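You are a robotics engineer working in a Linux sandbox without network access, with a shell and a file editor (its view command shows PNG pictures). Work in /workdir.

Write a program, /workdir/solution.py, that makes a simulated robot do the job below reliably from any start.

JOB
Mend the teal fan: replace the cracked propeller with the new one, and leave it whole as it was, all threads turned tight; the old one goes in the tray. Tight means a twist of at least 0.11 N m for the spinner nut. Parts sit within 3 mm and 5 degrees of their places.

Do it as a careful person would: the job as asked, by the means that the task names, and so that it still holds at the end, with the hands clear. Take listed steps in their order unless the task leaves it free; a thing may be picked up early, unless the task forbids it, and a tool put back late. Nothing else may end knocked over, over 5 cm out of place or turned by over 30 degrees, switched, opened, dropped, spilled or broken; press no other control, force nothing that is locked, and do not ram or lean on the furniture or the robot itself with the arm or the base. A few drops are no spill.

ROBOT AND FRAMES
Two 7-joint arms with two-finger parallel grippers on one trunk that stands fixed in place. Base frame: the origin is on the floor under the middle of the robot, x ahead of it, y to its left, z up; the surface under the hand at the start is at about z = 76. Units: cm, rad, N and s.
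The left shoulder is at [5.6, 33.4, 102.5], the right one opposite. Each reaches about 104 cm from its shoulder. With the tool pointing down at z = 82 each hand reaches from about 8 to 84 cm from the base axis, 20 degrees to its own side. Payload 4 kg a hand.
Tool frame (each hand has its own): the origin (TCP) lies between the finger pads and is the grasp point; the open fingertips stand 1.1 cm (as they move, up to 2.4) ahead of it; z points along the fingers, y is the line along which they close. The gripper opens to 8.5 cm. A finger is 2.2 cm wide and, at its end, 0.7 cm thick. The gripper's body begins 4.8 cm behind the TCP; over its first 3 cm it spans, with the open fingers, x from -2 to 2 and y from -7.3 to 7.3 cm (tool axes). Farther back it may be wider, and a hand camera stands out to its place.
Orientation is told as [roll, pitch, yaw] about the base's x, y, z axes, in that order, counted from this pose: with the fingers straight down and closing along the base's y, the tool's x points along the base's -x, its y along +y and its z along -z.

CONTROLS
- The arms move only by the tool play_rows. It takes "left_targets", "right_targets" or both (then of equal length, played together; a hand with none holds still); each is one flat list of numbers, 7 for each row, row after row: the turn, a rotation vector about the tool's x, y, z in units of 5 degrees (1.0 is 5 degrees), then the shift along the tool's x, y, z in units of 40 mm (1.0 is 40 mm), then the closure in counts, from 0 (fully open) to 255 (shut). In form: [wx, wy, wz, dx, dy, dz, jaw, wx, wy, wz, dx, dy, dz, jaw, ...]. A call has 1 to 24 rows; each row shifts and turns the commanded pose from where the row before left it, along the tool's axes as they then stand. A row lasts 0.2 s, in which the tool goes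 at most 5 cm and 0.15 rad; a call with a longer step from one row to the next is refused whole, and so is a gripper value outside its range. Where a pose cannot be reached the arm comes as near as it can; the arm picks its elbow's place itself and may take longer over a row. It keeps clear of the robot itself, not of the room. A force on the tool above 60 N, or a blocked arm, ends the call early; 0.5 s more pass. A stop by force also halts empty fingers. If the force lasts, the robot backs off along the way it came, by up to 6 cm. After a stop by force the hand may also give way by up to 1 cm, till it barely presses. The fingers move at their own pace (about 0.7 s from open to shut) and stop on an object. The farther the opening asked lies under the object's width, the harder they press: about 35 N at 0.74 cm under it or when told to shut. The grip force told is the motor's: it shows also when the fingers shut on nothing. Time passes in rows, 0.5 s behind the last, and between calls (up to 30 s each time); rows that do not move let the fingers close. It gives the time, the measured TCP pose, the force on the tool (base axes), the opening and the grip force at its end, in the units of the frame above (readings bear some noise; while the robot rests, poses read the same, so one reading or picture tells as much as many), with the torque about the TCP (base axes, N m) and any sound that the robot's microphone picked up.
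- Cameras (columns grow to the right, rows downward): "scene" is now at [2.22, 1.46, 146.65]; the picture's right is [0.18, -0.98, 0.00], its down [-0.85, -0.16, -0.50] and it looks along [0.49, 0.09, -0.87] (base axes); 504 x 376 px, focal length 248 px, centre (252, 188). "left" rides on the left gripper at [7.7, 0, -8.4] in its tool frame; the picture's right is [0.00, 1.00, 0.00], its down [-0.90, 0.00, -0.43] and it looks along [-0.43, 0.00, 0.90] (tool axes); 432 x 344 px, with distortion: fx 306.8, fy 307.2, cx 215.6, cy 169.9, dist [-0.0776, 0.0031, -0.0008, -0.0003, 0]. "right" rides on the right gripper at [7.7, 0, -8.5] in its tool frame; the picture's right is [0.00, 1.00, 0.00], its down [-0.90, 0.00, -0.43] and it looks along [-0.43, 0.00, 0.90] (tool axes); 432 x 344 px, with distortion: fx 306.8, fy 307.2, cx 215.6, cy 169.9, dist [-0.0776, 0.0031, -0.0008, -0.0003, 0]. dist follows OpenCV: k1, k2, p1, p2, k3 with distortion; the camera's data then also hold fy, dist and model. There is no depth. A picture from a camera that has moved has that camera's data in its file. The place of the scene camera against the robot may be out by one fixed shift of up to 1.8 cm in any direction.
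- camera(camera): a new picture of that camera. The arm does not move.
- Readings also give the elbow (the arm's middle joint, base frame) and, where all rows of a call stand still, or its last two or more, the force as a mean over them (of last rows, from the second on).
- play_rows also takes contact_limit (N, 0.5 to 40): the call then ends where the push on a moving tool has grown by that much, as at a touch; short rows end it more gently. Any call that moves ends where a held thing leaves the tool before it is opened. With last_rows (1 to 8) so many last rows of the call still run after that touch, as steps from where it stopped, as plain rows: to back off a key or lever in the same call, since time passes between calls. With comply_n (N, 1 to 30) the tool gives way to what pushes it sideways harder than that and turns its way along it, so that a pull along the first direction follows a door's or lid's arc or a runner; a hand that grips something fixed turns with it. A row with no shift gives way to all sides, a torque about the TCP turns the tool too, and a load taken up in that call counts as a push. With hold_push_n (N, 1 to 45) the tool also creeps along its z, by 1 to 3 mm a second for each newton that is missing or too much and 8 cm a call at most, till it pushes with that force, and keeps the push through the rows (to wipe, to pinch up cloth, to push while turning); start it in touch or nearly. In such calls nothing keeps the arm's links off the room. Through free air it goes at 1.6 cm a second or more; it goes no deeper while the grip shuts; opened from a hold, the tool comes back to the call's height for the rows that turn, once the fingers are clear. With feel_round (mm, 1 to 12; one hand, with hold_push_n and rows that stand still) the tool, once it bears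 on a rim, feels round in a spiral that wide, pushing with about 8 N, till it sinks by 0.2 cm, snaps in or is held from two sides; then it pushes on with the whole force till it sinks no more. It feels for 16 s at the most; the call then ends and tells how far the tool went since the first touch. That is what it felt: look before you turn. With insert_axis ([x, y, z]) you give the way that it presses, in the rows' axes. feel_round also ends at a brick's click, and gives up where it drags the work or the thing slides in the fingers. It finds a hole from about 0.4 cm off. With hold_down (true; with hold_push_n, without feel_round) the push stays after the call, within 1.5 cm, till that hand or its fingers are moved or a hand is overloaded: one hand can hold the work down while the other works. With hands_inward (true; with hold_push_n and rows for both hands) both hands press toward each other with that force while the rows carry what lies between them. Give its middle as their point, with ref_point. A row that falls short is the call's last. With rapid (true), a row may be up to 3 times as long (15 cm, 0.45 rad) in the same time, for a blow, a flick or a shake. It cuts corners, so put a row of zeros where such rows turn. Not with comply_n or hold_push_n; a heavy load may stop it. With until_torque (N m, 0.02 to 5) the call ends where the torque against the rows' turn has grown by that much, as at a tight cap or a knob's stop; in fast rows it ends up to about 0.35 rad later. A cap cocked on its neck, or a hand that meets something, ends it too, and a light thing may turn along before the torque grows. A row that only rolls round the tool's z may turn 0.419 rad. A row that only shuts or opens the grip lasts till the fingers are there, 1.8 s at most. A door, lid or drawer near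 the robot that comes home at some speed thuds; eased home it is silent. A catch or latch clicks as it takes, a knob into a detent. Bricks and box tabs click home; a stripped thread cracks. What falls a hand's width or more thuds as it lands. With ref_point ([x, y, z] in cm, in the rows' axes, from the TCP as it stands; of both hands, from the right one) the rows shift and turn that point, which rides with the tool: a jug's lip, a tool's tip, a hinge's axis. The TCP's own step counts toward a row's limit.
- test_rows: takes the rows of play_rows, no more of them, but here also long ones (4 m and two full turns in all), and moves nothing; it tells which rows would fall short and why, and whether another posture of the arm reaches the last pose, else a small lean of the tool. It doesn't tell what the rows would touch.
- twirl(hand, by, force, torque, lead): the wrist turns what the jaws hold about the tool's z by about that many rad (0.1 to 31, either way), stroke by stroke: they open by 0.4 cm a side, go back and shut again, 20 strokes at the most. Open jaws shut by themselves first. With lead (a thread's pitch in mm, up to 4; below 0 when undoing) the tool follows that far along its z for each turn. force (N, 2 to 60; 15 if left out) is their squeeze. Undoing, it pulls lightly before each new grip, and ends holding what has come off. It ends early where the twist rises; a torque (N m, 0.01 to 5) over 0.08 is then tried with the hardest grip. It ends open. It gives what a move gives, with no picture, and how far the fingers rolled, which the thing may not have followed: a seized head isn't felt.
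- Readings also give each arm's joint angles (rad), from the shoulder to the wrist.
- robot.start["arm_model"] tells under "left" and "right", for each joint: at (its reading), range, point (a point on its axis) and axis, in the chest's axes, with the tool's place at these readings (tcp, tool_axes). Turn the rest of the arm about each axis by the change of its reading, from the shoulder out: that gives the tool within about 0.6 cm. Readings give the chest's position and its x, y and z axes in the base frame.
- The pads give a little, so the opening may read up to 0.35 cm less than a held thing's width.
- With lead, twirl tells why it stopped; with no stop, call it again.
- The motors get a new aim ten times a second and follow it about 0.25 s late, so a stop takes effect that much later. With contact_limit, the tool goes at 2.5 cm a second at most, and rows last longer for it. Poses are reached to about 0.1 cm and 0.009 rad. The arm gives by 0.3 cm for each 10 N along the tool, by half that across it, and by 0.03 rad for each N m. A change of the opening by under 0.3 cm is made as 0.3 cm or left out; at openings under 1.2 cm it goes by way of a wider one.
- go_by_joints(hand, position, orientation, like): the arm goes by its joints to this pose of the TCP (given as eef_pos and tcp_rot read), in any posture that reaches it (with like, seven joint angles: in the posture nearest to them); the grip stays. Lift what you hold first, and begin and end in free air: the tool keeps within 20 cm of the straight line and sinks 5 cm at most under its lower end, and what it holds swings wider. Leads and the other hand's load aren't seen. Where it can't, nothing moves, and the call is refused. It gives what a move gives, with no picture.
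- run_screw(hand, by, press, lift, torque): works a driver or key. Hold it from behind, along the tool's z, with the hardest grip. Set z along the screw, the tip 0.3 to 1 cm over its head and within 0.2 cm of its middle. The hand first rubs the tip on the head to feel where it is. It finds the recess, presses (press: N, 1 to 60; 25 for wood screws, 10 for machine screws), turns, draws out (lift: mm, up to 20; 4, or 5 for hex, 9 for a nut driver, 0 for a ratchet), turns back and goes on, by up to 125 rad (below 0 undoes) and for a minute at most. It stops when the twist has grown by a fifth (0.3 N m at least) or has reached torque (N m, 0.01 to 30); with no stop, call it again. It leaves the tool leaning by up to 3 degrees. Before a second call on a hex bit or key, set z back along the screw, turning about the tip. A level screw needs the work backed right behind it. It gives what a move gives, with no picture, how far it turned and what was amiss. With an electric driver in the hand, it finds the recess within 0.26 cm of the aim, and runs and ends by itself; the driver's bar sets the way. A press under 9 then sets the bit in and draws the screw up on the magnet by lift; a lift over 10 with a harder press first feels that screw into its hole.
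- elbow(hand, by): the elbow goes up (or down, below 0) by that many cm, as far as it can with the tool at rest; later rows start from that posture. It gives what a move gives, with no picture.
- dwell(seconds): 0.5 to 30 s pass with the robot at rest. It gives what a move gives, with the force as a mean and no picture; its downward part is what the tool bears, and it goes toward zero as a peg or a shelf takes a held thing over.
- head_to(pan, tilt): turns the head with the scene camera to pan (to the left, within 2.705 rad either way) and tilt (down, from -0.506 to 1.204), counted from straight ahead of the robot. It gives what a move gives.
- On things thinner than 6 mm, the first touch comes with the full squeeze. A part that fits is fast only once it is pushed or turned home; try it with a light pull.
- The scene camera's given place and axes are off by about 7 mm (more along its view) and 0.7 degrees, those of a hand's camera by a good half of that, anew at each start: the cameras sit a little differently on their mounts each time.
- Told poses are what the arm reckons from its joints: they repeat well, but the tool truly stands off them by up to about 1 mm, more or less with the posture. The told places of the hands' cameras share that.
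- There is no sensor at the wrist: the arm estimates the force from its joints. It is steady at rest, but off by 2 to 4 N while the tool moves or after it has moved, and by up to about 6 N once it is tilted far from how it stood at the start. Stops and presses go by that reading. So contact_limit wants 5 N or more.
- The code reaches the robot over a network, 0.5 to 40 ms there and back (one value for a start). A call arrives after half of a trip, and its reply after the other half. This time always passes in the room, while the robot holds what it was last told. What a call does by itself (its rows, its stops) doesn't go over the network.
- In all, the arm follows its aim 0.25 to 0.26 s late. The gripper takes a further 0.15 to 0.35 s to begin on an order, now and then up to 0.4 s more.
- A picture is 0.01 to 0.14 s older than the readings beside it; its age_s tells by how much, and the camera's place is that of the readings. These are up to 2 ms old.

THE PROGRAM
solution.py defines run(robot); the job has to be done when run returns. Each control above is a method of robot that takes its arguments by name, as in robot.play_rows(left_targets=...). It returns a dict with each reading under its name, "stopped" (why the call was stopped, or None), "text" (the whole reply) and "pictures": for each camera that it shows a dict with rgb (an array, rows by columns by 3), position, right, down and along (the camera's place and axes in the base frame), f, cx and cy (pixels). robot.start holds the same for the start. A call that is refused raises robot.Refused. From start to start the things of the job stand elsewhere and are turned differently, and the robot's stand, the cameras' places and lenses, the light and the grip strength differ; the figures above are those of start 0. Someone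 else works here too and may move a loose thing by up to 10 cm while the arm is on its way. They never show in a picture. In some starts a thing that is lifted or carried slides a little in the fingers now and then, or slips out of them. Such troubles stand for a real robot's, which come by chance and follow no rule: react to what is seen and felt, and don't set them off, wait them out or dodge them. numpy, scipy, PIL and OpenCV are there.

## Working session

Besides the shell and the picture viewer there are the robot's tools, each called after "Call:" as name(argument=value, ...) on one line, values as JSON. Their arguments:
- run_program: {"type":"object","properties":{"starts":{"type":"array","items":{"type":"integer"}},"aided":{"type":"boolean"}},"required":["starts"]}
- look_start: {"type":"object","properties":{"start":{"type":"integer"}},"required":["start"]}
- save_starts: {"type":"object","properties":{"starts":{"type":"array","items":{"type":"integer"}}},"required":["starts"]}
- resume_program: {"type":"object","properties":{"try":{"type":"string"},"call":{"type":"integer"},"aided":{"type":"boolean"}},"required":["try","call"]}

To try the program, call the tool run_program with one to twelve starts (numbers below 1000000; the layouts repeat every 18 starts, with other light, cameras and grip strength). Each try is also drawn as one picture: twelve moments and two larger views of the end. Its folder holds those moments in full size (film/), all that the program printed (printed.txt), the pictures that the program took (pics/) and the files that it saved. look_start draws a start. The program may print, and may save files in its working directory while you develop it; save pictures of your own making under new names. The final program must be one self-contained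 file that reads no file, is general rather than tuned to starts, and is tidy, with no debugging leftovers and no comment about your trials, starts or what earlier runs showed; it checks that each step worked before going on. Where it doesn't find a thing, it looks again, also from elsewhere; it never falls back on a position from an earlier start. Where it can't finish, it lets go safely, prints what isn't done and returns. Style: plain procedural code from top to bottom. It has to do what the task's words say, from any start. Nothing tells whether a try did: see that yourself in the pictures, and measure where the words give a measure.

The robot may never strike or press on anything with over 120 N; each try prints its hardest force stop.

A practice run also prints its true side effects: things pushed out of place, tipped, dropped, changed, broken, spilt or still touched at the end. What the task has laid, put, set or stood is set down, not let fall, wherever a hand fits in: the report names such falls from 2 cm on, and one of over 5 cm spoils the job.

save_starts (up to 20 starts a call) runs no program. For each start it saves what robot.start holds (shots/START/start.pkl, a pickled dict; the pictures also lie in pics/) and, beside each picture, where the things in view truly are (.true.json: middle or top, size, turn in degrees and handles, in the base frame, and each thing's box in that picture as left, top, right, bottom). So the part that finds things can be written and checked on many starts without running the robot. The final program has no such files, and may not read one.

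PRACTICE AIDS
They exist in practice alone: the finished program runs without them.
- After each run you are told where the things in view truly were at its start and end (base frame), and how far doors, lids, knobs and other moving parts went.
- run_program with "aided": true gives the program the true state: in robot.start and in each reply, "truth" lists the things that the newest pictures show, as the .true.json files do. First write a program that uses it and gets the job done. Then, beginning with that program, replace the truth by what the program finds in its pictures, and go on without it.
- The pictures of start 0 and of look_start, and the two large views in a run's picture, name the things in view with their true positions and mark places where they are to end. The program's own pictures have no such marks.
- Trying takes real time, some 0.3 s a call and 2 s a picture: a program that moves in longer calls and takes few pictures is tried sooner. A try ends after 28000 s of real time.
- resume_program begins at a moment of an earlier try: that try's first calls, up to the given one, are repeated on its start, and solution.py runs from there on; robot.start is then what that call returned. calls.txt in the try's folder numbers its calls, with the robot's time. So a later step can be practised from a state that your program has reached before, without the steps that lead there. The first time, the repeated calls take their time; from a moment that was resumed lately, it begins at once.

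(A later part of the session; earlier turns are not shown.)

```bash
cd /workdir; cat dev/part1.py
```

```text
"""Mend the teal fan: take off clips, dome and nut, swap the propeller, and close it again.

Lengths are in cm and angles in rad, in the base frame.  A pose is [x, y, z, roll, pitch, yaw];
the pose of a part is that of the middle of its underside.
"""
import cv2
import numpy as np
from scipy.optimize import least_squares
from scipy.spatial.transform import Rotation

TABLE = 76.0
OVER_FAN = TABLE + 26.5
FREE_DEPTH = 42.0  # of the bench, from its front edge to the things that stand at the back
THIRD = 2 * np.pi / 3
POST_CIRCLE = 12.7
THREAD = 1.25  # mm a turn
TIGHT = 0.19  # N m
SHOULDER = {'left': np.array([5.6, 33.4, 102.5]), 'right': np.array([5.6, -33.4, 102.5])}
SIDE = {'left': 1, 'right': -1}
MID_YAW = {'left': 2.4, 'right': -2.4}
ELBOW_OUT = [-1.2, 0.6, -1.55, 1.4, 0.58, 1.7, 1.3]
WRIST_TO_TOOL = 31.0
FINGERS_DOWN = np.diag([-1.0, 1.0, -1.0])

# Hue in degrees, saturation and value from 0 to 255, each as (least, most).
COLOURS = {'teal': ((110, 195), (35, 255), (35, 255)), 'blue': ((198, 240), (40, 255), (25, 255)),
           'yellow': ((35, 65), (60, 175), (50, 255)), 'red': ((-20, 16), (100, 255), (35, 255)),
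           'wood': ((16, 36), (105, 255), (22, 255)), 'pale': ((-60, 300), (0, 85), (85, 255)),
           'grey': ((-60, 300), (0, 105), (0, 235))}

job = {}


class Setback(Exception):
    """A step went wrong in a way that another attempt may put right."""


# ---------------------------------------------------------------- geometry

def level_turn(angle):
    return np.array([[np.cos(angle), -np.sin(angle)], [np.sin(angle), np.cos(angle)]])


def heading(angle):
    return np.array([np.cos(angle), np.sin(angle)])


def disc(radius):
    return circle(radius, 0, 20)[None, :, :2]


def nearest(angle, wanted, period=2 * np.pi):
    """The angle, shifted by whole periods to lie as near as it can to the wanted one."""
    return angle + period * np.round((wanted - angle) / period)


def apart(one, other):
    return np.linalg.norm(np.subtract(one[:2], other[:2]))


# ---------------------------------------------------------------- outlines of the things
# An outline is a list of points [x, y, z, tangent (3), wire width]; a width of 0 marks an edge.

def circle(radius, z, count, wire=0.0, x=0.0, half_arc=np.pi):
    t = ((np.arange(count) + 0.5) / count * 2 - 1) * half_arc
    flat = np.zeros(count)
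    return np.stack([x + radius * np.cos(t), radius * np.sin(t), flat + z,
                     -np.sin(t), np.cos(t), flat, flat + wire], 1)


def line(start, end, count, wire=0.0):
    start, way = np.array(start, float), np.subtract(end, start)
    t = (np.arange(count)[:, None] + 0.5) / count
    return np.c_[start + t * way, np.tile(way / np.linalg.norm(way), (count, 1)), np.full(count, wire)]


def all_round(times, *pieces):
    piece = np.vstack(pieces)
    turns = Rotation.from_euler('z', np.arange(times)[:, None] * 2 * np.pi / times).as_matrix()
    return np.vstack([np.c_[piece[:, :3] @ t.T, piece[:, 3:6] @ t.T, piece[:, 6]] for t in turns])


DOME_RING = circle(7.0, 3.82, 72, 0.3)
DOME_RINGS = np.vstack([DOME_RING, circle(11.44, 0.55, 72, 0.45)])
DOME = np.vstack([DOME_RINGS, circle(1.92, 5.65, 16),
                  all_round(48, line((4.0, 0, 3.7), (8.8, 0, 3.4), 3, 0.15))])
EYELET = np.vstack([circle(1.06, 0.55, 20), circle(0.45, 0.55, 10)])
EYELETS = all_round(3, circle(1.06, 0.6, 16, x=POST_CIRCLE, half_arc=2.4),
                    circle(0.45, 0.6, 8, x=POST_CIRCLE))
POST = np.vstack([circle(0.19, 0, 12), line((0, 0.28, -0.25), (0, 0.28, -1), 5),
                  line((0, -0.28, -0.25), (0, -0.28, -1), 5)])
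CLIPS_ON = all_round(3, circle(0.93, 2.28, 20, x=POST_CIRCLE))
CAGE_RIM = circle(11.45, 0.0, 96, 0.5)
CAGE = np.vstack([CAGE_RIM, circle(11.7, 0.0, 48), circle(11.2, 0.0, 48),
                  all_round(48, line((7.8, 0, -3.42), (10.0, 0, -3.05), 2, 0.15))])
BRACKETS = all_round(3, line((11.9, 0.92, 0.1), (13.7, 0.92, 0.1), 6),
                     line((11.9, -0.92, 0.1), (13.7, -0.92, 0.1), 6),
                     line((13.75, -0.9, 0.1), (13.75, 0.9, 0.1), 6))
CLIP = np.vstack([circle(0.93, 1.76, 32), circle(0.76, 0.0, 10, half_arc=1.1)])
NUT = np.vstack([circle(1.53, 2.25, 36), circle(1.62, 0.0, 14, half_arc=1.1)])
HUB = np.vstack([circle(1.89, 2.98, 36), circle(0.4, 2.86, 16)])
BLADE = np.array([(1.5, -0.7), (5.3, -4.7), (7.2, -4.4), (9.0, -2.0), (9.4, 0.6), (8.6, 3.0), (6.2, 4.8),
                  (4.6, 4.2), (1.5, 0.7)])
BLADES = np.array([BLADE @ level_turn(k * THIRD).T for k in range(3)])
TRAY = 11.2 * np.array([[(1, 1), (-1, 1), (-1, -1), (1, -1)]])

# Per kind of part: outline, radius, height of the TCP over its underside, width in the fingers,
# opening before the grip, and the heights of its underside on the fan: where it meets the shaft or
# post, where it comes to rest, and where it is home.
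KINDS = {
    'clip': dict(outline=CLIP, plain=0.5, radius=1.0, grip=2.75, width=1.85, gape=4.2, meets=17.6, rests=16.48, home=16.3),
    'nut': dict(outline=NUT, plain=0.5, radius=1.7, grip=3.0, width=3.34, gape=5.6, meets=17.6, rests=16.95, home=16.2),
    'hub': dict(outline=HUB, plain=0.5, radius=9.5, grip=4.25, width=3.72, gape=6.0, meets=17.65, rests=13.22, home=13.22),
    'dome': dict(outline=DOME, plain=0.35, radius=13.8, grip=6.35, width=4.38, gape=7.2, meets=17.4, rests=15.78, home=15.78)}
SPOKE_TURNS = np.linspace(-1, 1, 24) * np.pi / 48
SEARCH = [(0, 0)] + [radius * heading(k * np.pi / 3 + turn) for radius, turn in ((0.15, 0), (0.28, 0.5)) for k in range(6)]
FAN_Z = TABLE + KINDS['dome']['home']


# ---------------------------------------------------------------- pictures

def make_view(picture, mount):
    """A picture with its camera's place and axes, corrected by the error of the camera's mount."""
    axes = np.array([picture['right'], picture['down'], picture['along']], float).T
    return dict(picture=picture, layers={}, at=np.array(picture['position'], float) + axes @ mount[:3],
                axes=axes @ Rotation.from_rotvec(mount[3:]).as_matrix())


def blurred(view, blur):
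    return cv2.GaussianBlur(np.asarray(view['picture']['rgb'], np.float32), (0, 0), blur)


def project(view, points):
    """Pixel places and depths of points of the base frame."""
    picture = view['picture']
    seen = (points - view['at']) @ view['axes']
    depth = np.maximum(seen[..., 2], 0.1)
    x, y = seen[..., 0] / depth, seen[..., 1] / depth
    k1, k2, p1, p2, k3 = picture.get('dist', np.zeros(5))
    r2 = np.minimum(x * x + y * y, 2.0)
    bulge = 1 + r2 * (k1 + r2 * (k2 + r2 * k3))
    u = picture['cx'] + picture['f'] * (x * bulge + 2 * p1 * x * y + p2 * (r2 + 2 * x * x))
    v = picture['cy'] + picture.get('fy', picture['f']) * (y * bulge + 2 * p2 * x * y + p1 * (r2 + 2 * y * y))
    return np.stack([u, v], -1), depth


def sample(image, pixels, outside=0):
    return cv2.remap(image, pixels.astype(np.float32), None, cv2.INTER_LINEAR, borderValue=(outside,) * 4)


def layers(view, blur):
    """The picture's whiteness and its colour gradients, on a log scale so that shade matters little."""
    if blur not in view['layers']:
        image = np.log(blurred(view, blur) + 25)
        view['layers'][blur] = (image.min(2), cv2.Sobel(image, cv2.CV_32F, 1, 0) / 8,
                                cv2.Sobel(image, cv2.CV_32F, 0, 1) / 8)
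    return view['layers'][blur]


def evidence(view, outline, poses, blur):
    """For each pose, how plainly the picture shows the outline there, from 0 to 1."""
    turns = Rotation.from_euler('xyz', poses[:, 3:] * [1, 1, 0]) * Rotation.from_euler('z', poses[:, 5:])
    turns = turns.as_matrix().transpose(0, 2, 1)
    points = outline[:, :3] @ turns + poses[:, None, :3]
    pixels, depth = project(view, points)
    along = project(view, points + 0.05 * outline[:, 3:6] @ turns)[0] - pixels
    across = along[..., ::-1] * [1, -1] / (np.linalg.norm(along, axis=-1, keepdims=True) + 1e-9)
    white, slope_u, slope_v = layers(view, blur)
    total = np.zeros(len(poses))
    wire = outline[:, 6] > 0
    if wire.any():
        half = 0.5 * outline[wire, 6] * view['picture']['f'] / depth[:, wire] + blur + 0.7
        middle, side = pixels[:, wire], across[:, wire] * half[..., None]
        one, other = sample(white, middle + side, 9), sample(white, middle - side, 9)
        ridge = sample(white, middle + 0.2 * side) + sample(white, middle - 0.2 * side) - one - other
        total += np.tanh(np.maximum(ridge - 0.3 * np.abs(one - other), 0) / 0.8).sum(1)
    if not wire.all():
        middle, side = pixels[:, ~wire], across[:, ~wire]
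        step = sample(slope_u, middle) * side[..., :1] + sample(slope_v, middle) * side[..., 1:]
        step = np.linalg.norm(step, axis=-1) * (blur + 0.7)
        total += (step / (step + 0.1)).sum(1)
    return total / len(outline)


def support(views, outline, poses, blur=0.7):
    poses = np.atleast_2d(poses)
    return np.concatenate([np.mean([evidence(view, outline, poses[i:i + 2000], blur) for view in views], 0)
                           for i in range(0, len(poses), 2000)])


def fit(views, outline, pose, spread, blurs=(1.5, 1.0, 0.7)):
    """The pose near the given one at which the outline fits best, and its support there."""
    draws = np.random.default_rng(0)
    pose, scatter = np.array(pose, float), np.diag(np.square(spread, dtype=float))
    for blur in np.repeat(blurs, 4):
        poses = draws.multivariate_normal(pose, scatter, 320, check_valid='ignore', method='eigh')
        best = poses[np.argsort(-support(views, outline, poses, blur))[:24]]
        pose, scatter = best.mean(0), 1.6 * np.cov(best.T)
    return pose, support(views, outline, pose)[0]


def scan(views, outline, pose, reach, step, blur):
    """The pose, shifted over a level grid, at which the outline fits best."""
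    shifts = np.arange(-reach, reach + step / 2, step)
    poses = np.tile(np.array(pose, float), (len(shifts) ** 2, 1))
    poses[:, :2] += np.stack(np.meshgrid(shifts, shifts), -1).reshape(-1, 2)
    return poses[support(views, outline, poses, blur).argmax()]


def best_turn(views, outline, pose, turns):
    """The pose, turned by one of the given angles, that fits best; in doubt, the unturned one."""
    poses = np.tile(pose, (len(turns), 1))
    poses[:, 5] += turns
    return poses[(support(views, outline, poses, 1.0) + 0.04 * (turns == 0)).argmax()]


def fit_guard(views, wires, lugs, pose, spread):
    """Fit a wire guard: its 48 spokes give the fine yaw and its three lugs the coarse one."""
    pose = best_turn(views, wires, pose, SPOKE_TURNS)
    pose = best_turn(views, lugs, pose, np.arange(-8, 8) * np.pi / 24)
    return fit(views, wires, pose, [*spread, 0.005], (1.0, 0.7))


def colour_map(view, colour, centre, z, reach, step):
    """Where a level plane shows the colour, as a grid in x and y, with the places of its cells."""
    shifts = np.arange(-reach, reach + step / 2, step)
    x, y = np.meshgrid(centre[0] + shifts, centre[1] + shifts, indexing='ij')
    places = np.stack([x, y, np.full_like(x, z)], -1)
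    hsv = cv2.cvtColor(blurred(view, 0.8) / 255, cv2.COLOR_RGB2HSV) * [1, 255, 255]
    hsv[..., 0] = (hsv[..., 0] + 60) % 360 - 60
    shows = np.zeros(hsv.shape[:2], np.float32)
    for name in colour.split(' or '):
        least, most = np.array(COLOURS[name]).T
        shows[np.all((hsv >= least) & (hsv <= most), -1)] = 1
    for finger in view.get('fingers', ()):
        cv2.fillConvexPoly(shows, finger, 0)
    return sample(shows, project(view, places)[0]), places


def match(view, colour, corners, centre, z, reach, step, turns=(0.0,), not_at=()):
    """The pose at which polygons of a colour stand out most from their border, and how well (up to 1)."""
    size = np.linalg.norm(corners, axis=-1).max()
    border = int(np.ceil(min(1.5, 0.7 * size) / step))
    half = int(np.ceil(size / step)) + border + 1
    shows, places = colour_map(view, colour, centre, z, reach + half * step, step)
    for place in not_at:
        shows[np.linalg.norm(places[..., :2] - place[:2], axis=-1) < size + 0.8] = 0
    best = (-2.0, None)
    for turn in turns:
        inside = np.zeros((2 * half + 1,) * 2, np.uint8)
        for polygon in corners @ level_turn(turn).T:
            cv2.fillPoly(inside, [np.round((polygon[:, ::-1] / step + half) * 16).astype(np.int32)], 1, shift=4)
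        round_it = cv2.dilate(inside, cv2.getStructuringElement(cv2.MORPH_ELLIPSE, (2 * border + 1,) * 2)) - inside
        scores = cv2.matchTemplate(shows, np.float32(inside / inside.sum() - round_it / round_it.sum()), cv2.TM_CCORR)
        i, j = np.unravel_index(scores.argmax(), scores.shape)
        if scores[i, j] > best[0]:
            best = (scores[i, j], np.array([*places[i + half, j + half], 0, 0, turn]))
    return best[1], best[0]


def facing(view, pose):
    """The pose of a round part, turned so that its outline's foot is on the camera's side."""
    towards = view['at'][:2] - pose[:2]
    return np.array([*pose[:5], np.arctan2(towards[1], towards[0])])


def blade_angle(view, colour, hub):
    """The yaw of a propeller's blades round its hub."""
    return match(view, colour, BLADES, hub, hub[2] + 1.2, 0.2, 0.2, np.arange(120) * THIRD / 120)[0][5]
```

```bash
cd /workdir; sed -n 1,420p dev/part2.py
```

```text
def pin_down(view, part, guess):
    """The exact pose of a part that stands upright within a centimetre of a guess, or None."""
    kind = part['kind']
    if kind == 'dome':
        pose = scan([view], DOME_RING, guess, 1.2, 0.15, 1.5)
        pose, score = fit_guard([view], DOME, EYELETS, pose, [0.08, 0.08, 0, 0, 0])
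    else:
        outline = KINDS[kind]['outline']
        pose = scan([view], outline, facing(view, guess), 1.2 if kind == 'hub' else 0.6, 0.06, 1.0)
        pose, score = fit([view], outline, pose, [0.04, 0.04, 0, 0, 0, 0], (1.0, 0.7))
        pose[5] = blade_angle(view, part['colour'], pose) if kind == 'hub' else guess[5]
    return pose if score > KINDS[kind]['plain'] else None


def spot(view, part, last, reach):
    """The pose of a part that stands on the table within reach of a pose, or None."""
    shape, height, step, turns = {
        'clip': (disc(0.95), 1.6, 0.15, [0]), 'nut': (disc(1.65), 1.7, 0.2, [0]),
        'hub': (BLADES, 1.2, 0.4, np.arange(12) * THIRD / 12), 'dome': (disc(3.0), 4.2, 0.3, [0])}[part['kind']]
    not_at = [other['pose'] for other in job['parts']
              if other is not part and other['kind'] == part['kind'] == 'clip' and other['on'] == 'table']
    for _ in range(5):
        rough, score = match(view, part['colour'], shape, last, last[2] + height, reach, step, turns, not_at)
        if score < 0.35:
            break
        pose = pin_down(view, part, upright(rough, last[2], last[5]))
        if pose is not None:
            return pose
        not_at.append(rough)
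    return None


def mount_error(pictures, fan):
    """Work out how a hand camera sits on its mount, from pictures of the dome's ring from several sides.

    Gives the error, the fan's pose, and by how far the pictures still disagree."""
    mount, ring = np.zeros(6), DOME_RING[:, :3].mean(0)
    for reach, spread, blurs in ((2.4, [0.2, 0.2, 0.5], (2.0, 1.2, 0.7)), (0.4, [0.1, 0.1, 0.1], (1.0, 0.7))):
        seen = []
        for picture in pictures:
            view = make_view(picture, mount)
            pose = scan([view], DOME_RING, fan, reach, reach / 12, blurs[0])
            pose = fit([view], DOME_RING, pose, [*spread, 0, 0, 0], blurs)[0]
            seen.append((pose[:3] + ring - view['at']) @ view['axes'])

        def misses(guess):
            views = [make_view(picture, guess[:6]) for picture in pictures]
            off = [view['at'] + view['axes'] @ place - ring - [*guess[6:], FAN_Z] for view, place in zip(views, seen)]
            return np.r_[np.ravel(off), guess[:3] * 0.08, guess[3:6] * 4.0]

        result = least_squares(misses, np.r_[mount, fan[:2]])
        mount, fan = result.x[:6], np.r_[result.x[6:], fan[2:]]
    return mount, fan, np.abs(result.fun[:-6]).max()


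# ---------------------------------------------------------------- the arms

def order(control, **arguments):
    reply = getattr(job['robot'], control)(**arguments)
    if 'right_eef_pos' in reply:
        job['reading'] = reply
    job['heard'] += ' '.join(row for row in reply['text'].splitlines() if row.startswith('heard'))
    return reply


def look(camera):
    """A new view; that of a hand's camera comes with the outlines of its fingers."""
    view = make_view(order('camera', camera=camera)['pictures'][camera], job['mount'][camera])
    if camera != 'scene':
        tool, half = measured(camera), job['reading'][camera + '_width'] / 2
        tip = 2.5 - 1.2 * (half / 4.25) ** 3
        corners = np.array([(x, half + y, z) for x in (-1.3, 1.3)
                            for y, z in ((-0.1, tip), (1.8, tip), (5, -2), (5, -6), (-0.1, -6))])
        view['fingers'] = [
            cv2.convexHull(np.int32(project(view, tool[:3] + corners * [1, side, 1] @ tool_axes(tool).T)[0]))
            for side in (-1, 1)]
    return view


def tool_axes(pose):
    return Rotation.from_euler('xyz', pose[3:]).as_matrix() @ FINGERS_DOWN


def measured(hand):
    """The tool's pose as read, its yaw counted on from the turn of the last joint."""
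    reading = job['reading']
    pose = np.r_[reading[hand + '_eef_pos'], reading[hand + '_tcp_rot']]
    wound = reading[hand + '_joint angles'][6] - 2.45
    pose[5] = nearest(pose[5], -SIDE[hand] * wound)
    return pose


def upright(place, z, yaw):
    return np.array([place[0], place[1], z, 0, 0, yaw])


def raised(pose, by):
    return pose + [0, 0, by, 0, 0, 0]


def ceiling(hand, place):
    """The greatest height at which the hand, pointing down, reaches a place."""
    return SHOULDER[hand][2] - WRIST_TO_TOOL + np.sqrt(max(73.0 ** 2 - apart(place, SHOULDER[hand]) ** 2, 0))


def check_hold(hand):
    part = job['held'][hand]
    if part and job['reading'][hand + '_width'] < KINDS[part['kind']]['width'] - 0.7:
        part['pose'] = upright(measured(hand), TABLE, part['pose'][5])
        part['on'], job['held'][hand] = 'lost', None
        raise Setback(f"the {part['name']} has slipped out of the fingers")


def play(hand, goal, step, **stops):
    """Play the rows that lead straight from the hand's aim to a pose."""
    start = job['aim'][hand]
    way = goal - start
    count = int(max(1, np.ceil(np.linalg.norm(way[:3]) / step), np.ceil(np.linalg.norm(way[3:]) / 0.13)))
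    poses = [start + way * i / count for i in range(count + 1)] + [goal, goal]
    rows = []
    for here, there in zip(poses, poses[1:]):
        back = tool_axes(here).T
        turn = Rotation.from_matrix(back @ tool_axes(there)).as_rotvec()
        rows.append([*np.degrees(turn) / 5, *back @ (there - here)[:3] / 4, job['jaw'][hand]])
    for i in range(0, len(rows), 24):
        reply = order('play_rows', **{hand + '_targets': np.ravel(rows[i:i + 24]).tolist()}, **stops)
        if reply['stopped']:
            break
    job['aim'][hand] = goal
    if reply['stopped'] and 'as much as was asked' not in reply['stopped']:
        job['aim'][hand] = measured(hand)
        order('dwell', seconds=1.0)
        check_hold(hand)
        raise Setback(f"the {hand} hand was stopped: {reply['stopped']}")
    return reply


def move(hand, goal, step=3.5):
    """Go straight to a pose through free air."""
    for _ in range(2):
        length = np.linalg.norm((goal - job['aim'][hand])[:3])
        reply = play(hand, goal, step)
        check_hold(hand)
        miss = measured(hand) - goal
        if np.linalg.norm(miss[:3]) < 0.5:
            job['aim'][hand] = goal + miss * np.repeat([min(0.35 + length / 25, 1.0), 0.35], 3)
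            return
        if 'out of reach' in reply['text'] or np.linalg.norm(reply[hand + '_wrist_force']) > 10:
            break
        job['aim'][hand] = goal + miss
    raise Setback(f'the {hand} hand fell short of {np.round(goal[:3])}')


def feel(hand, rise, force, step=0.15):
    """Go straight up or down till the hand meets a resistance.  Tells whether it did."""
    start = job['aim'][hand]
    touched = bool(play(hand, raised(start, rise), max(step, abs(rise) / 21.9), contact_limit=force)['stopped'])
    here = raised(start, measured(hand)[2] - start[2])
    if touched:
        job['aim'][hand] = here
    elif abs(here[2] - job['aim'][hand][2]) > 0.25:
        play(hand, here, 0.3)
    check_hold(hand)
    return touched


def spread_elbow(hand):
    """Keep the elbow swung outwards: an upright upper arm winds the shoulder up to its stop."""
    wrist = raised(measured(hand), WRIST_TO_TOOL)[:3] - SHOULDER[hand]
    outwards = SIDE[hand] * np.cross([0, 0, 1], wrist) / np.linalg.norm(wrist[:2])
    upwards = SIDE[hand] * np.cross(wrist, outwards) / np.linalg.norm(wrist)
    out, up = np.array([outwards, upwards]) @ (job['reading'][hand + '_elbow'] - SHOULDER[hand])
    if 0 < np.arctan2(out, up) < 0.55:
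        order('elbow', hand=hand, by=float(upwards[2] * (np.hypot(out, up) * np.cos(0.8) - up)))


def travel(hand, goal):
    """Go to a pose by rising, crossing at a safe height and sinking."""
    start, fan = job['aim'][hand], job['fan']
    if apart(start, goal) > 1.0 or abs(goal[5] - start[5]) > 0.2:
        passes = min(apart(start + (goal - start) * share, fan) for share in np.linspace(0, 1, 21))
        level = OVER_FAN if passes < 30 else TABLE + 13
        if start[2] < level - 0.5:
            move(hand, raised(start, min(level, ceiling(hand, start)) - start[2]))
        spread_elbow(hand)
        over = raised(goal, max(min(level, ceiling(hand, goal)) - goal[2], 0))
        move(hand, over)
        if over[2] - goal[2] < 0.1:
            return
    move(hand, goal, 2.0)


def hover(hand, place, z, yaw):
    """Go over a place, as near to the height as the arm reaches, and look."""
    travel(hand, upright(place, min(z, ceiling(hand, place)), yaw))
    return look(hand)


def set_jaw(hand, opening):
    job['jaw'][hand] = float(np.clip(255 * (1 - opening / 8.55), 0, 255))
    return order('play_rows', **{hand + '_targets': [0, 0, 0, 0, 0, 0, job['jaw'][hand]]})[hand + '_width']


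def twirl(nut, by, torque):
    """Set the fingers at the nut's height and turn it; gives how far they rolled and why they stopped."""
    kind = KINDS['nut']
    if job['jaw']['right'] < 255:
        move('right', upright(nut['pose'], nut['pose'][2] + kind['grip'], job['aim']['right'][5]), 0.3)
    reply = order('twirl', hand='right', by=by, force=20, torque=torque, lead=float(np.copysign(THREAD, by)))
    rolled, why = float(reply.get('fingers rolled', 0)), str(reply['stopped'] or '')
    job['aim']['right'] = measured('right')
    job['jaw']['right'] = 255.0 if reply['right_finger_force'] > 8 else 255 * (1 - reply['right_width'] / 8.55)
    nut['pose'][2] = np.clip(nut['pose'][2] - rolled / (2 * np.pi) * THREAD / 10, TABLE + kind['home'], TABLE + kind['rests'])
    if reply['right_width'] < kind['width'] - 0.7:
        raise Setback('the fingers have lost the spinner nut')
    return rolled, why


def side_pose(hand):
    side = SIDE[hand]
    return upright((44, side * max(45, side * job['fan'][1] + 42)), OVER_FAN + 8, side * np.pi / 2)


def stand_aside(hand):
    travel(hand, side_pose(hand))


def unwind(hand):
    """Rise and go to the side by the joints, into a posture with the elbow outwards."""
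    start, goal = job['aim'][hand], side_pose(hand)
    if start[2] < goal[2] - 1:
        move(hand, raised(start, min(goal[2], ceiling(hand, start)) - start[2]))
    order('go_by_joints', hand=hand, position=goal[:3].tolist(), orientation=goal[3:].tolist(), like=ELBOW_OUT)
    job['aim'][hand] = measured(hand)


def clear_yaw(hand, place, wanted, period):
    """Of the yaws a whole number of periods from the wanted one, the nearest that leaves the hand room."""
    best = (np.inf, wanted)
    for yaw in wanted + period * np.arange(-24, 25):
        if abs(yaw - MID_YAW[hand]) < 2.1:
            corners = place[:2] + np.array([(-11, 3), (-11, -3), (0, 8), (0, -8), (5, 0)]) @ level_turn(yaw).T
            room = min(min(apart(corner, job['fan']) - 15, job['back'] - corner[0]) for corner in corners)
            best = min(best, (abs(yaw - wanted) + 3 * max(-room, 0), yaw))
    return best[1]


# ---------------------------------------------------------------- finding things

def glance(pan):
    order('head_to', pan=float(pan), tilt=1.0)
    order('dwell', seconds=0.5)
    return look('scene')


def glances():
    """Pictures from the head: first as it stands, then turned to several sides."""
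    yield look('scene')
    for pan in (0.0, -0.6, 0.6):
        yield glance(pan)


def sight_fan():
    """The rough pose of the closed fan: a teal knob in the middle of two wire rings."""
    for view in glances():
        refuted = []
        for _ in range(6):
            knob = match(view, 'teal', disc(2.7), (45, 0), FAN_Z + 4.6, 50, 0.4, not_at=refuted)[0]
            pose, score = fit([view], DOME_RINGS, upright(knob, FAN_Z, 0), [0.4, 0.4, 0.8, 0, 0, 0])
            if score > 0.28:
                return upright(knob, FAN_Z, 0)
            refuted.append(knob)
    raise Setback("the fan isn't to be seen")


def sight(name, colour, shape, z, period):
    """The rough pose of a large coloured thing, from the head."""
    for view in glances():
        pose, score = match(view, colour, shape, (45, 0), z, 85, 0.5, np.arange(12) * period / 12)
        if score > 0.4:
            return pose
    raise Setback(f"the {name} isn't to be seen")


def calibrate(hand):
    """Look at the closed fan from several sides, for the camera's mount and the fan's pose."""
    side = SIDE[hand]
    for _ in range(3):
        view = hover(hand, job['fan'], OVER_FAN + 7.5, side * 0.5)
        rough = scan([view], DOME_RING, job['fan'], 14, 0.25, 2.0)
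        pose, score = fit([view], DOME_RING, rough, [0.2, 0.2, 0.4, 0, 0, 0])
        if score < 0.4:
            raise Setback("the dome isn't where it was seen from afar")
        moved, job['fan'] = apart(pose, job['fan']), upright(pose, FAN_Z, job['fan'][5])
        if moved < 5:
            break
    fan = job['fan']
    pictures = [view['picture']]
    for shift, rise, yaw in (((0, 0), 0.5, 1.5), ((0, 0), 7.5, 2.5), ((0, 0), 0.5, 3.5), ((0, 0), 7.5, 4.3),
                             ((2, 6 * side), 5.5, 3.1)):
        pictures.append(hover(hand, fan[:2] + shift, OVER_FAN + rise, side * yaw)['picture'])
    mount, fan, disagreement = mount_error(pictures, fan)
    if disagreement > 0.15:
        raise Setback(f"the {hand} camera's pictures of the fan disagree")
    job['mount'][hand] = mount
    views = [make_view(picture, mount) for picture in pictures]
    job['fan'] = fit_guard(views, DOME, np.vstack([EYELETS, CLIPS_ON]), fan, [0.03, 0.03, 0, 0, 0])[0]


def measure_fan(hand):
    """Measure the fan's pose anew from two sides, following it if it has been moved."""
    closed = job['dome']['on'] == 'fan'
    ring, wires, lugs = (DOME_RING, DOME, np.vstack([EYELETS, CLIPS_ON])) if closed else (CAGE_RIM, CAGE, BRACKETS)
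    for rise, turn in ((4, 1.2), (4, 0.8), (9, 1.2), (4, 1.0)):
        yaws = sorted(MID_YAW[hand] + np.array([-turn, turn]), key=lambda yaw: abs(yaw - job['aim'][hand][5]))
        views = [hover(hand, job['fan'], OVER_FAN + rise, yaw) for yaw in yaws]
        pose = scan(views, ring, job['fan'], 1.0, 0.1, 1.0)
        if support(views, ring, pose)[0] < 0.3:
            pose = scan(views, ring, job['fan'], 14, 0.25, 2.0)
            pose = scan(views, ring, pose, 0.5, 0.1, 1.0)
        pose, score = fit_guard(views, wires, lugs, pose, [0.06, 0.06, 0, 0, 0])
        if score > 0.25:
            moved, job['fan'] = apart(pose, job['fan']), pose
            if moved < 2:
                return views
    raise Setback("the fan isn't where it was")


def place_on_fan(part, height='home'):
    """The pose that a part has on the fan."""
    fan = job['fan']
    place = fan[:2] + part['circle'] * heading(fan[5] + part['turn'])
    return upright(place, TABLE + KINDS[part['kind']][height], fan[5] + part['turn'])


def survey_table():
    """Map the bare wood on the right of the fan, along the table's front, where parts can be set down."""
    fan, wood = job['fan'], 0
    for shift in (24, 50):
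        view = hover('right', (42, fan[1] - shift), OVER_FAN + 8, -np.pi / 2)
        shows, places = colour_map(view, 'wood', (40, fan[1] - 50), TABLE, 55, 0.5)
        wood = np.maximum(wood, shows)
    bare = cv2.medianBlur(np.uint8(wood > 0.5), 7)
    job['room'] = 0.5 * cv2.distanceTransform(np.pad(bare, 1), cv2.DIST_L2, 5)[1:-1, 1:-1]
    job['places'] = places[..., :2]
    job['back'] = places[np.argmax(bare.sum(1) > 40), 0, 0] + FREE_DEPTH
    job['room'][places[..., 0] > job['back'] - 7] = 0


def free_place(part):
    """A place on the table with room for the part and the fingers, handy to the fan."""
    places, radius = job['places'], KINDS[part['kind']]['radius']

    def distance(pose):
        return np.linalg.norm(places - pose[:2], axis=-1)

    room = np.minimum(job['room'], distance(job['fan']) - (17 if radius > 5 else 21))
    for other in job['parts']:
        taken = other['pose'] if other['on'] == 'table' else other.get('parking')
        if other is not part and taken is not None:
            room = np.minimum(room, distance(taken) - KINDS[other['kind']]['radius'])
    merit = np.minimum(room - radius, 1.5 if radius > 5 else 6) + (0.04 if radius > 5 else -0.04) * distance(job['fan'])
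    for place in job['blocked']:
        merit -= 2 * (distance(place) < 4)
    reach = distance(SHOULDER['right'])
    merit[(reach < 30) | (reach > (58 if radius > 5 else 62))] = -np.inf
    best = np.unravel_index(merit.argmax(), merit.shape)
    if room[best] < (0.8 * radius if radius > 5 else 3.5):
        raise Setback(f"there is no room on the table for the {part['name']}")
    return places[best]


def search_places(part):
    """Places to look for a loose part: where it was last seen, round about, and where the head sees its like."""
    last = part['pose'][:2]
    yield from last + np.array([(0, 0), (0, 16), (0, -16), (14, 0), (-12, 0)])
    if part['kind'] == 'hub':
        yield sight(part['name'], part['colour'], BLADES, TABLE + 1.2, THIRD)[:2]


def find(part):
    """Find a loose part: on the table, or on its seat if it was lost right over that."""
    hand, seat = part['hand'], place_on_fan(part, 'rests')
    if apart(part['pose'], seat) < 3:
        pose = pin_down(hover(hand, seat, seat[2] + KINDS[part['kind']]['grip'] + 4.5, part['yaw']), part, seat)
        if pose is not None and apart(pose, seat) < 0.5:
            part['pose'], part['on'] = pose, 'fan'
            return
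    for place in search_places(part):
        if ceiling(hand, place) > OVER_FAN and apart(place, SHOULDER[hand]) > 25:
            view = hover(hand, place, OVER_FAN, MID_YAW[hand])
            pose = spot(view, part, upright(place, TABLE, part['pose'][5]), 18)
            if pose is not None:
                part['pose'], part['on'] = pose, 'table'
                return
    raise Setback(f"the {part['name']} isn't where it was")


def find_tray(colour):
    for _ in range(3):
        view = hover('left', job['tray'][:2] - (0, 7), OVER_FAN + 4, np.pi / 2)
        pose, score = match(view, colour, TRAY, job['tray'], TABLE + 3.4, 14, 0.25, np.arange(30) * np.pi / 60)
        if score < 0.55:
            pose = sight('tray', colour, TRAY, TABLE + 3, np.pi / 2)
        moved, job['tray'] = apart(pose, job['tray']), pose
        if score >= 0.55 and moved < 4:
            return
    raise Setback("the tray isn't where it was")


# ---------------------------------------------------------------- handling parts

def held_pose(hand):
    """The pose of the held part, going by the hand."""
    part, tool = job['held'][hand], measured(hand)
    turn = tool_axes(tool) @ part['turn_in_hand']
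    yaw, pitch, roll = Rotation.from_matrix(turn).as_euler('zyx')
    return np.array([*(tool[:3] + tool_axes(tool) @ part['place_in_hand']), roll, pitch, yaw])
```

```bash
cd /workdir; sed -n 420,810p dev/part2.py
```

```text
    return np.array([*(tool[:3] + tool_axes(tool) @ part['place_in_hand']), roll, pitch, yaw])


def note_hold(hand, part, pose):
    """Note that the hand holds the part, and how, given the part's present pose."""
    tool = measured(hand)
    part['place_in_hand'] = tool_axes(tool).T @ (pose - tool)[:3]
    part['turn_in_hand'] = tool_axes(tool).T @ Rotation.from_euler('zyx', pose[:2:-1]).as_matrix()
    part['on'], job['held'][hand] = 'hand', part


def tool_for(hand, pose, yaw):
    """The tool's pose, near the given yaw, that brings the held part upright to a pose."""
    part = job['held'][hand]
    axes = Rotation.from_euler('z', pose[5]).as_matrix() @ part['turn_in_hand'].T
    angles = Rotation.from_matrix(axes @ FINGERS_DOWN).as_euler('xyz')
    period = {'dome': 2 * np.pi, 'hub': THIRD}.get(part['kind'])
    turn = nearest(angles[2], yaw, period) - angles[2] if period else yaw - angles[2]
    axes = Rotation.from_euler('z', turn).as_matrix() @ axes
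    return np.r_[pose[:3] - axes @ part['place_in_hand'], angles + [0, 0, turn]]


def look_in_hand(hand):
    """See how the held part lies in the fingers; gives the picture and how far the part has slid."""
    part, view, expected = job['held'][hand], look(hand), held_pose(hand)
    if part['kind'] == 'dome':
        pose = fit([view], DOME_RING, expected, [0.2, 0.2, 0.3, 0.02, 0.02, 0], (2.5, 1.5, 1.0))[0]
        pose, score = fit_guard([view], DOME, EYELETS, pose, [0.04, 0.04, 0.04, 0.005, 0.005])
        slid = max(np.linalg.norm((pose - expected)[:3]), POST_CIRCLE * abs(pose[5] - expected[5]))
    else:
        outline = KINDS[part['kind']]['outline']
        pose = scan([view], outline, facing(view, expected), 0.8, 0.05, 1.0)
        pose, score = fit([view], outline, pose, [0.03, 0.03, 0, 0, 0, 0], (1.0, 0.7))
        pose[5], slid = expected[5], apart(pose, expected)
    if score < 0.8 * KINDS[part['kind']]['plain']:
        return view, np.inf
    note_hold(hand, part, pose)
    return view, slid


def reach_for(hand, part, yaw):
    """Bring the open fingers down round a part, watching that it stays where it is."""
    kind = KINDS[part['kind']]
    set_jaw(hand, kind['gape'])
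    for _ in range(4):
        pose = part['pose']
        rise = 4.5 if kind['radius'] < 5 or part['on'] == 'fan' else 10
        view = hover(hand, pose, pose[2] + kind['grip'] + rise, yaw)
        seen = pin_down(view, part, pose) if part['on'] == 'fan' else spot(view, part, pose, 8)
        if seen is None:
            return False
        part['pose'] = seen
        if apart(seen, pose) < 0.8:
            break
    grasp = upright(part['pose'], part['pose'][2] + kind['grip'], yaw)
    move(hand, raised(grasp, 4.0), 2.0)
    if feel(hand, grasp[2] - job['aim'][hand][2], 9, 0.45):
        raise Setback(f"the fingers met something on their way down to the {part['name']}")
    return True


def grip(hand, part):
    kind = KINDS[part['kind']]
    width = set_jaw(hand, 0)
    if abs(width - kind['width']) > 0.3:
        set_jaw(hand, kind['gape'])
        raise Setback(f"the fingers didn't close on the {part['name']}")
    note_hold(hand, part, part['pose'])
    look_in_hand(hand)


def pick_up(hand, part):
    """Take a part from the table."""
    wanted = nearest(part['pose'][5] + np.pi, -np.pi) if part['kind'] == 'dome' else part['yaw']
    yaw = clear_yaw(hand, part['pose'], wanted, THIRD if part['kind'] == 'dome' else np.pi / 8)
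    if not reach_for(hand, part, yaw):
        part['on'] = 'lost'
        raise Setback(f"the {part['name']} isn't where it was")
    grip(hand, part)
    move(hand, raised(job['aim'][hand], 3), 1.0)


def open_and_rise(hand):
    """Open the fingers a little if they are shut, and draw the hand straight up."""
    if job['jaw'][hand] == 255:
        set_jaw(hand, job['reading'][hand + '_width'] + 2.4)
    move(hand, raised(job['aim'][hand], 5), 1.5)


def let_go(hand, on):
    part = job['held'][hand]
    part['pose'], part['on'], job['held'][hand] = held_pose(hand) * [1, 1, 1, 0, 0, 1], on, None
    open_and_rise(hand)


def set_down(hand, place, z, on):
    """Lower the held part till it stands on a level surface, let go, and check that it stands there."""
    part = job['held'][hand]
    yaw = clear_yaw(hand, place, part['yaw'], np.pi / 8)
    turn = yaw - measured(hand)[5]
    goal = tool_for(hand, upright(place, z, held_pose(hand)[5] + turn), yaw)
    travel(hand, raised(goal, 4.5))
    if not feel(hand, -3.0, 8, 0.5):
        feel(hand, -2.6, 6)
    if held_pose(hand)[2] > z + 1.2:
        raise Setback(f"the {part['name']} met something before it stood")
    let_go(hand, on)
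    part['pose'][2] = z
    pose = pin_down(look(hand), part, part['pose'])
    if pose is None:
        part['on'] = 'lost'
        raise Setback(f"the {part['name']} doesn't stand where it was set down")
    part['pose'] = pose


def park(part):
    """Set the part in the right hand down on a free place, minding where the new propeller lies by now."""
    new, place = job['new'], free_place(part)
    if new['on'] == 'table':
        view = hover('right', place, OVER_FAN, clear_yaw('right', place, part['yaw'], np.pi / 8))
        seen = spot(view, new, new['pose'], 11)
        if seen is not None and apart(seen, new['pose']) > 2:
            new['pose'] = seen
            place = free_place(part)
    part['parking'] = place
    job['blocked'].append(place)
    set_down('right', place, TABLE, 'table')
    job['blocked'].pop()


def reach_on_fan(hand, part):
    """Bring the open fingers round a part that sits on the fan, measuring the fan again if it isn't there."""
    for _ in range(2):
        part['pose'] = np.r_[place_on_fan(part)[:2], part['pose'][2], place_on_fan(part)[3:]]
        if reach_for(hand, part, part['yaw']):
            return
        measure_fan(hand)
    raise Setback(f"the {part['name']} couldn't be made out on the fan")


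def lift_off(hand, part):
    """Draw the held part straight up off its post or shaft; if it is fast, put it back and let go."""
    rise, bearing = TABLE + KINDS[part['kind']]['meets'] + 1.0 - held_pose(hand)[2], job['reading'][hand + '_wrist_force'][2]
    start = job['aim'][hand]
    if feel(hand, rise, 25, 0.15) or job['reading'][hand + '_wrist_force'][2] < bearing - 9:
        feel(hand, start[2] - job['aim'][hand][2], 25)
        let_go(hand, 'fan')
        raise Setback(f"the {part['name']} doesn't come off")


def lower_onto(part, goal):
    """Thread the held part onto its post or shaft, trying round about if it comes to rest on the tip."""
    kind = KINDS[part['kind']]
    fall = kind['meets'] - kind['rests']
    for shift in SEARCH:
        over = tool_for('right', goal + [*shift, fall + 0.6, 0, 0, 0], part['yaw'])
        move('right', over, 1.0)
        for force in (6, 12):
            feel('right', goal[2] - 0.9 - held_pose('right')[2], force)
            if held_pose('right')[2] < goal[2] + min(0.6, fall / 2):
                return
        move('right', raised(job['aim']['right'], over[2] - job['aim']['right'][2]), 0.4)
        if look_in_hand('right')[1] > 0.25:
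            break
    raise Setback(f"the {part['name']} doesn't go on")


def find_post(view, place):
    """The exact place of the post that stands in an eyelet of the dome."""
    eyelet = scan([view], EYELET, upright(place, FAN_Z, 0), 0.8, 0.05, 1.0)
    eyelet, score = fit([view], EYELET, eyelet, [0.03, 0.03, 0, 0, 0, 0], (1.0, 0.7))
    if score < 0.55:
        raise Setback("the post isn't where it was")
    post = scan([view], POST, facing(view, upright(eyelet, TABLE + KINDS['clip']['meets'], 0)), 0.24, 0.03, 0.7)
    return fit([view], POST, post, [0.02, 0.02, 0, 0, 0, 0], (0.7,))[0][:2]


def fit_on_fan(part):
    """Fetch a part and lower it onto its place on the fan."""
    measure_fan('right')
    pick_up('right', part)
    travel('right', tool_for('right', raised(place_on_fan(part, 'meets'), 2.0), part['yaw']))
    view, slid = look_in_hand('right')
    if slid > (1.0 if part['kind'] == 'dome' else 0.15):
        raise Setback(f"the {part['name']} has slid in the fingers")
    goal = place_on_fan(part, 'rests')
    if part['kind'] == 'clip':
        goal[:2] = find_post(view, goal)
    elif support([view], CAGE_RIM, job['fan'])[0] < 0.24:
        raise Setback("the fan isn't where it was")
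    lower_onto(part, goal)
    part['pose'], part['on'], job['held']['right'] = goal, 'fan', None


def sits_right(part, views):
    """Tell whether a part sits at its place and proper height on the fan."""
    home = place_on_fan(part)
    if part['kind'] == 'dome':
        pose, score = fit(views, DOME_RING, home, [0.1, 0.1, 0.3, 0.02, 0.02, 0])
        error = abs(pose[2] - home[2]) + POST_CIRCLE * np.hypot(*pose[3:5])
    else:
        pose, score = fit(views, KINDS[part['kind']]['outline'][:32], home, [0.1, 0.1, 0.3, 0, 0, 0])
        error = np.linalg.norm((pose - home)[:3])
    part['pose'] = np.r_[pose[:3], home[3:]]
    return score > 0.8 * KINDS[part['kind']]['plain'] and error < 0.45


# ---------------------------------------------------------------- the steps of the job

def get_bearings():
    for hand in ('right', 'left'):
        unwind(hand)
    job['fan'] = sight_fan()
    job['tray'] = sight('tray', 'red', TRAY, TABLE + 3, np.pi / 2)
    rough = sight('new propeller', 'blue', BLADES, TABLE + 1.2, THIRD)
    job['new']['pose'] = upright(rough, TABLE, rough[5])
    stand_aside('right')
    calibrate('left')
    stand_aside('left')
    calibrate('right')
    find(job['new'])
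    survey_table()
    for part in job['parts']:
        if part['on'] == 'fan':
            part['pose'] = place_on_fan(part)
    for clip in job['clips']:
        clip['yaw'] = nearest(job['fan'][5] + clip['turn'], -2.2, np.pi)
    job['dome']['yaw'] = job['fan'][5] - np.pi
    job['dome']['parking'] = free_place(job['dome'])


def take_off(part):
    """Pull a clip or the dome off the fan and set it on the table."""
    if part['on'] == 'fan':
        reach_on_fan('right', part)
        grip('right', part)
        lift_off('right', part)
        park(part)


def unscrew(nut):
    if nut['on'] == 'fan':
        measure_fan('right')
        reach_on_fan('right', nut)
        if not any('come off' in twirl(nut, -7.4, 0.5)[1] for _ in range(8)):
            raise Setback("the spinner nut doesn't come off its thread")
        note_hold('right', nut, upright(nut['pose'], job['aim']['right'][2] - KINDS['nut']['grip'], 0))
        lift_off('right', nut)
        park(nut)


def scrap(old):
    """Take the cracked propeller off the shaft and lay it in the tray."""
    stand_aside('right')
    find_tray('red' if old['on'] == 'fan' else 'red or yellow')
    if old['on'] == 'fan':
        measure_fan('left')
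        reach_on_fan('left', old)
        job['new']['turn'] = old['pose'][5] - job['fan'][5]
        grip('left', old)
        lift_off('left', old)
    elif old['on'] != 'tray':
        pick_up('left', old)
    if old['on'] == 'hand':
        set_down('left', job['tray'], TABLE + 0.4, 'tray')
    find_tray('red or yellow')
    if apart(old['pose'], job['tray']) > 2.5:
        old['on'] = 'lost'
        raise Setback("the cracked propeller doesn't lie in the tray")
    stand_aside('left')


def put_on(part):
    """Set the new propeller or the dome on the fan."""
    if part['on'] != 'fan':
        fit_on_fan(part)
        open_and_rise('right')
    before = job['fan']
    views = measure_fan('right')
    off_posts = part['kind'] == 'dome' and apart(before, job['fan']) + POST_CIRCLE * abs(before[5] - job['fan'][5]) > 0.8
    if off_posts or not sits_right(part, views):
        take_off(part)
        raise Setback(f"the {part['name']} didn't sit right")


def screw_on(nut):
    if nut['on'] != 'fan':
        fit_on_fan(nut)
    else:
        reach_on_fan('right', nut)
    for _ in range(10):
        rolled, why = twirl(nut, 7.4, TIGHT)
        if 'torque' in why and rolled < 0.5:
            break
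    else:
        raise Setback("the spinner nut doesn't get tight")
    open_and_rise('right')
    if not sits_right(nut, measure_fan('right')):
        unscrew(nut)
        raise Setback("the spinner nut didn't sit right")


def click_on(clip):
    if clip['on'] != 'fan':
        job['heard'] = ''
        fit_on_fan(clip)
    elif 'snap' not in job['heard']:
        reach_on_fan('right', clip)
        set_jaw('right', 0)
    for push in (20, 24, 29):
        if 'snap' not in job['heard']:
            feel('right', -2.9, push)
    open_and_rise('right')
    if 'snap' not in job['heard']:
        raise Setback(f"the {clip['name']} doesn't click home")


def inspect():
    if not sits_right(job['dome'], measure_fan('right')):
        raise Setback("the dome doesn't sit right")


def recover():
    """After a setback: draw the hands straight up, and set down what they hold."""
    for hand in ('right', 'left'):
        part = job['held'][hand]
        if part and apart(held_pose(hand), job['fan']) < 15 and held_pose(hand)[2] < OVER_FAN - 8.5:
            lift_off(hand, part)
        if part and hand == 'left':
            set_down(hand, job['tray'], TABLE + 0.4, 'tray')
        elif part:
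            park(part)
        elif job['aim'][hand][2] < OVER_FAN - 3:
            open_and_rise(hand)


def persist(step, *parts):
    """Do a step, with new attempts after setbacks.  Tells whether it got done."""
    for attempt in range(10):
        try:
            if attempt:
                recover()
            for part in parts:
                if part['on'] == 'lost':
                    find(part)
            step(*parts)
            return True
        except (Setback, job['robot'].Refused) as trouble:
            print(f'Setback: {trouble}')
    return False


def withdraw():
    for hand in ('right', 'left'):
        stand_aside(hand)


def run(robot):
    def part(name, kind, colour, on='fan', circle=0.0, turn=0.0, hand='right'):
        return dict(name=name, kind=kind, colour=colour, on=on, circle=circle, turn=turn, hand=hand, yaw=MID_YAW[hand])

    clips = [part(f'{which} clip', 'clip', 'grey', circle=POST_CIRCLE, turn=turn)
             for which, turn in (('far', 0.0), ('right', -THIRD), ('left', THIRD))]
    dome, nut = part('dome', 'dome', 'teal'), part('spinner nut', 'nut', 'pale')
    old = part('cracked propeller', 'hub', 'yellow', hand='left')
    new = part('new propeller', 'hub', 'blue', on='lost')
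    job.update(robot=robot, reading=robot.start, heard='', parts=[*clips, dome, nut, old, new], clips=clips, dome=dome,
               new=new, fan=upright((45, 0), FAN_Z, 0), held={'left': None, 'right': None}, blocked=[],
               jaw={'left': 0.0, 'right': 0.0}, mount={name: np.zeros(6) for name in ('scene', 'left', 'right')})
    job['aim'] = {hand: measured(hand) for hand in ('left', 'right')}

    steps = [('find the fan, the new propeller and the tray', get_bearings)]
    steps += [(f"pull off the {clip['name']}", take_off, clip) for clip in clips]
    steps += [('lift off the dome', take_off, dome), ('unscrew the spinner nut', unscrew, nut),
              ('lay the cracked propeller in the tray', scrap, old), ('fit the new propeller', put_on, new),
              ('tighten the spinner nut', screw_on, nut), ('put the dome back', put_on, dome)]
    steps += [(f"click on the {clip['name']}", click_on, clip) for clip in clips]
    steps += [('check the closed fan', inspect)]
    while steps and persist(*steps[0][1:]):
        steps.pop(0)
    if steps:
        persist(recover)
    persist(withdraw)
    print('Not done: ' + '; '.join(step[0] for step in steps) if steps else 'The fan is mended.')
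```

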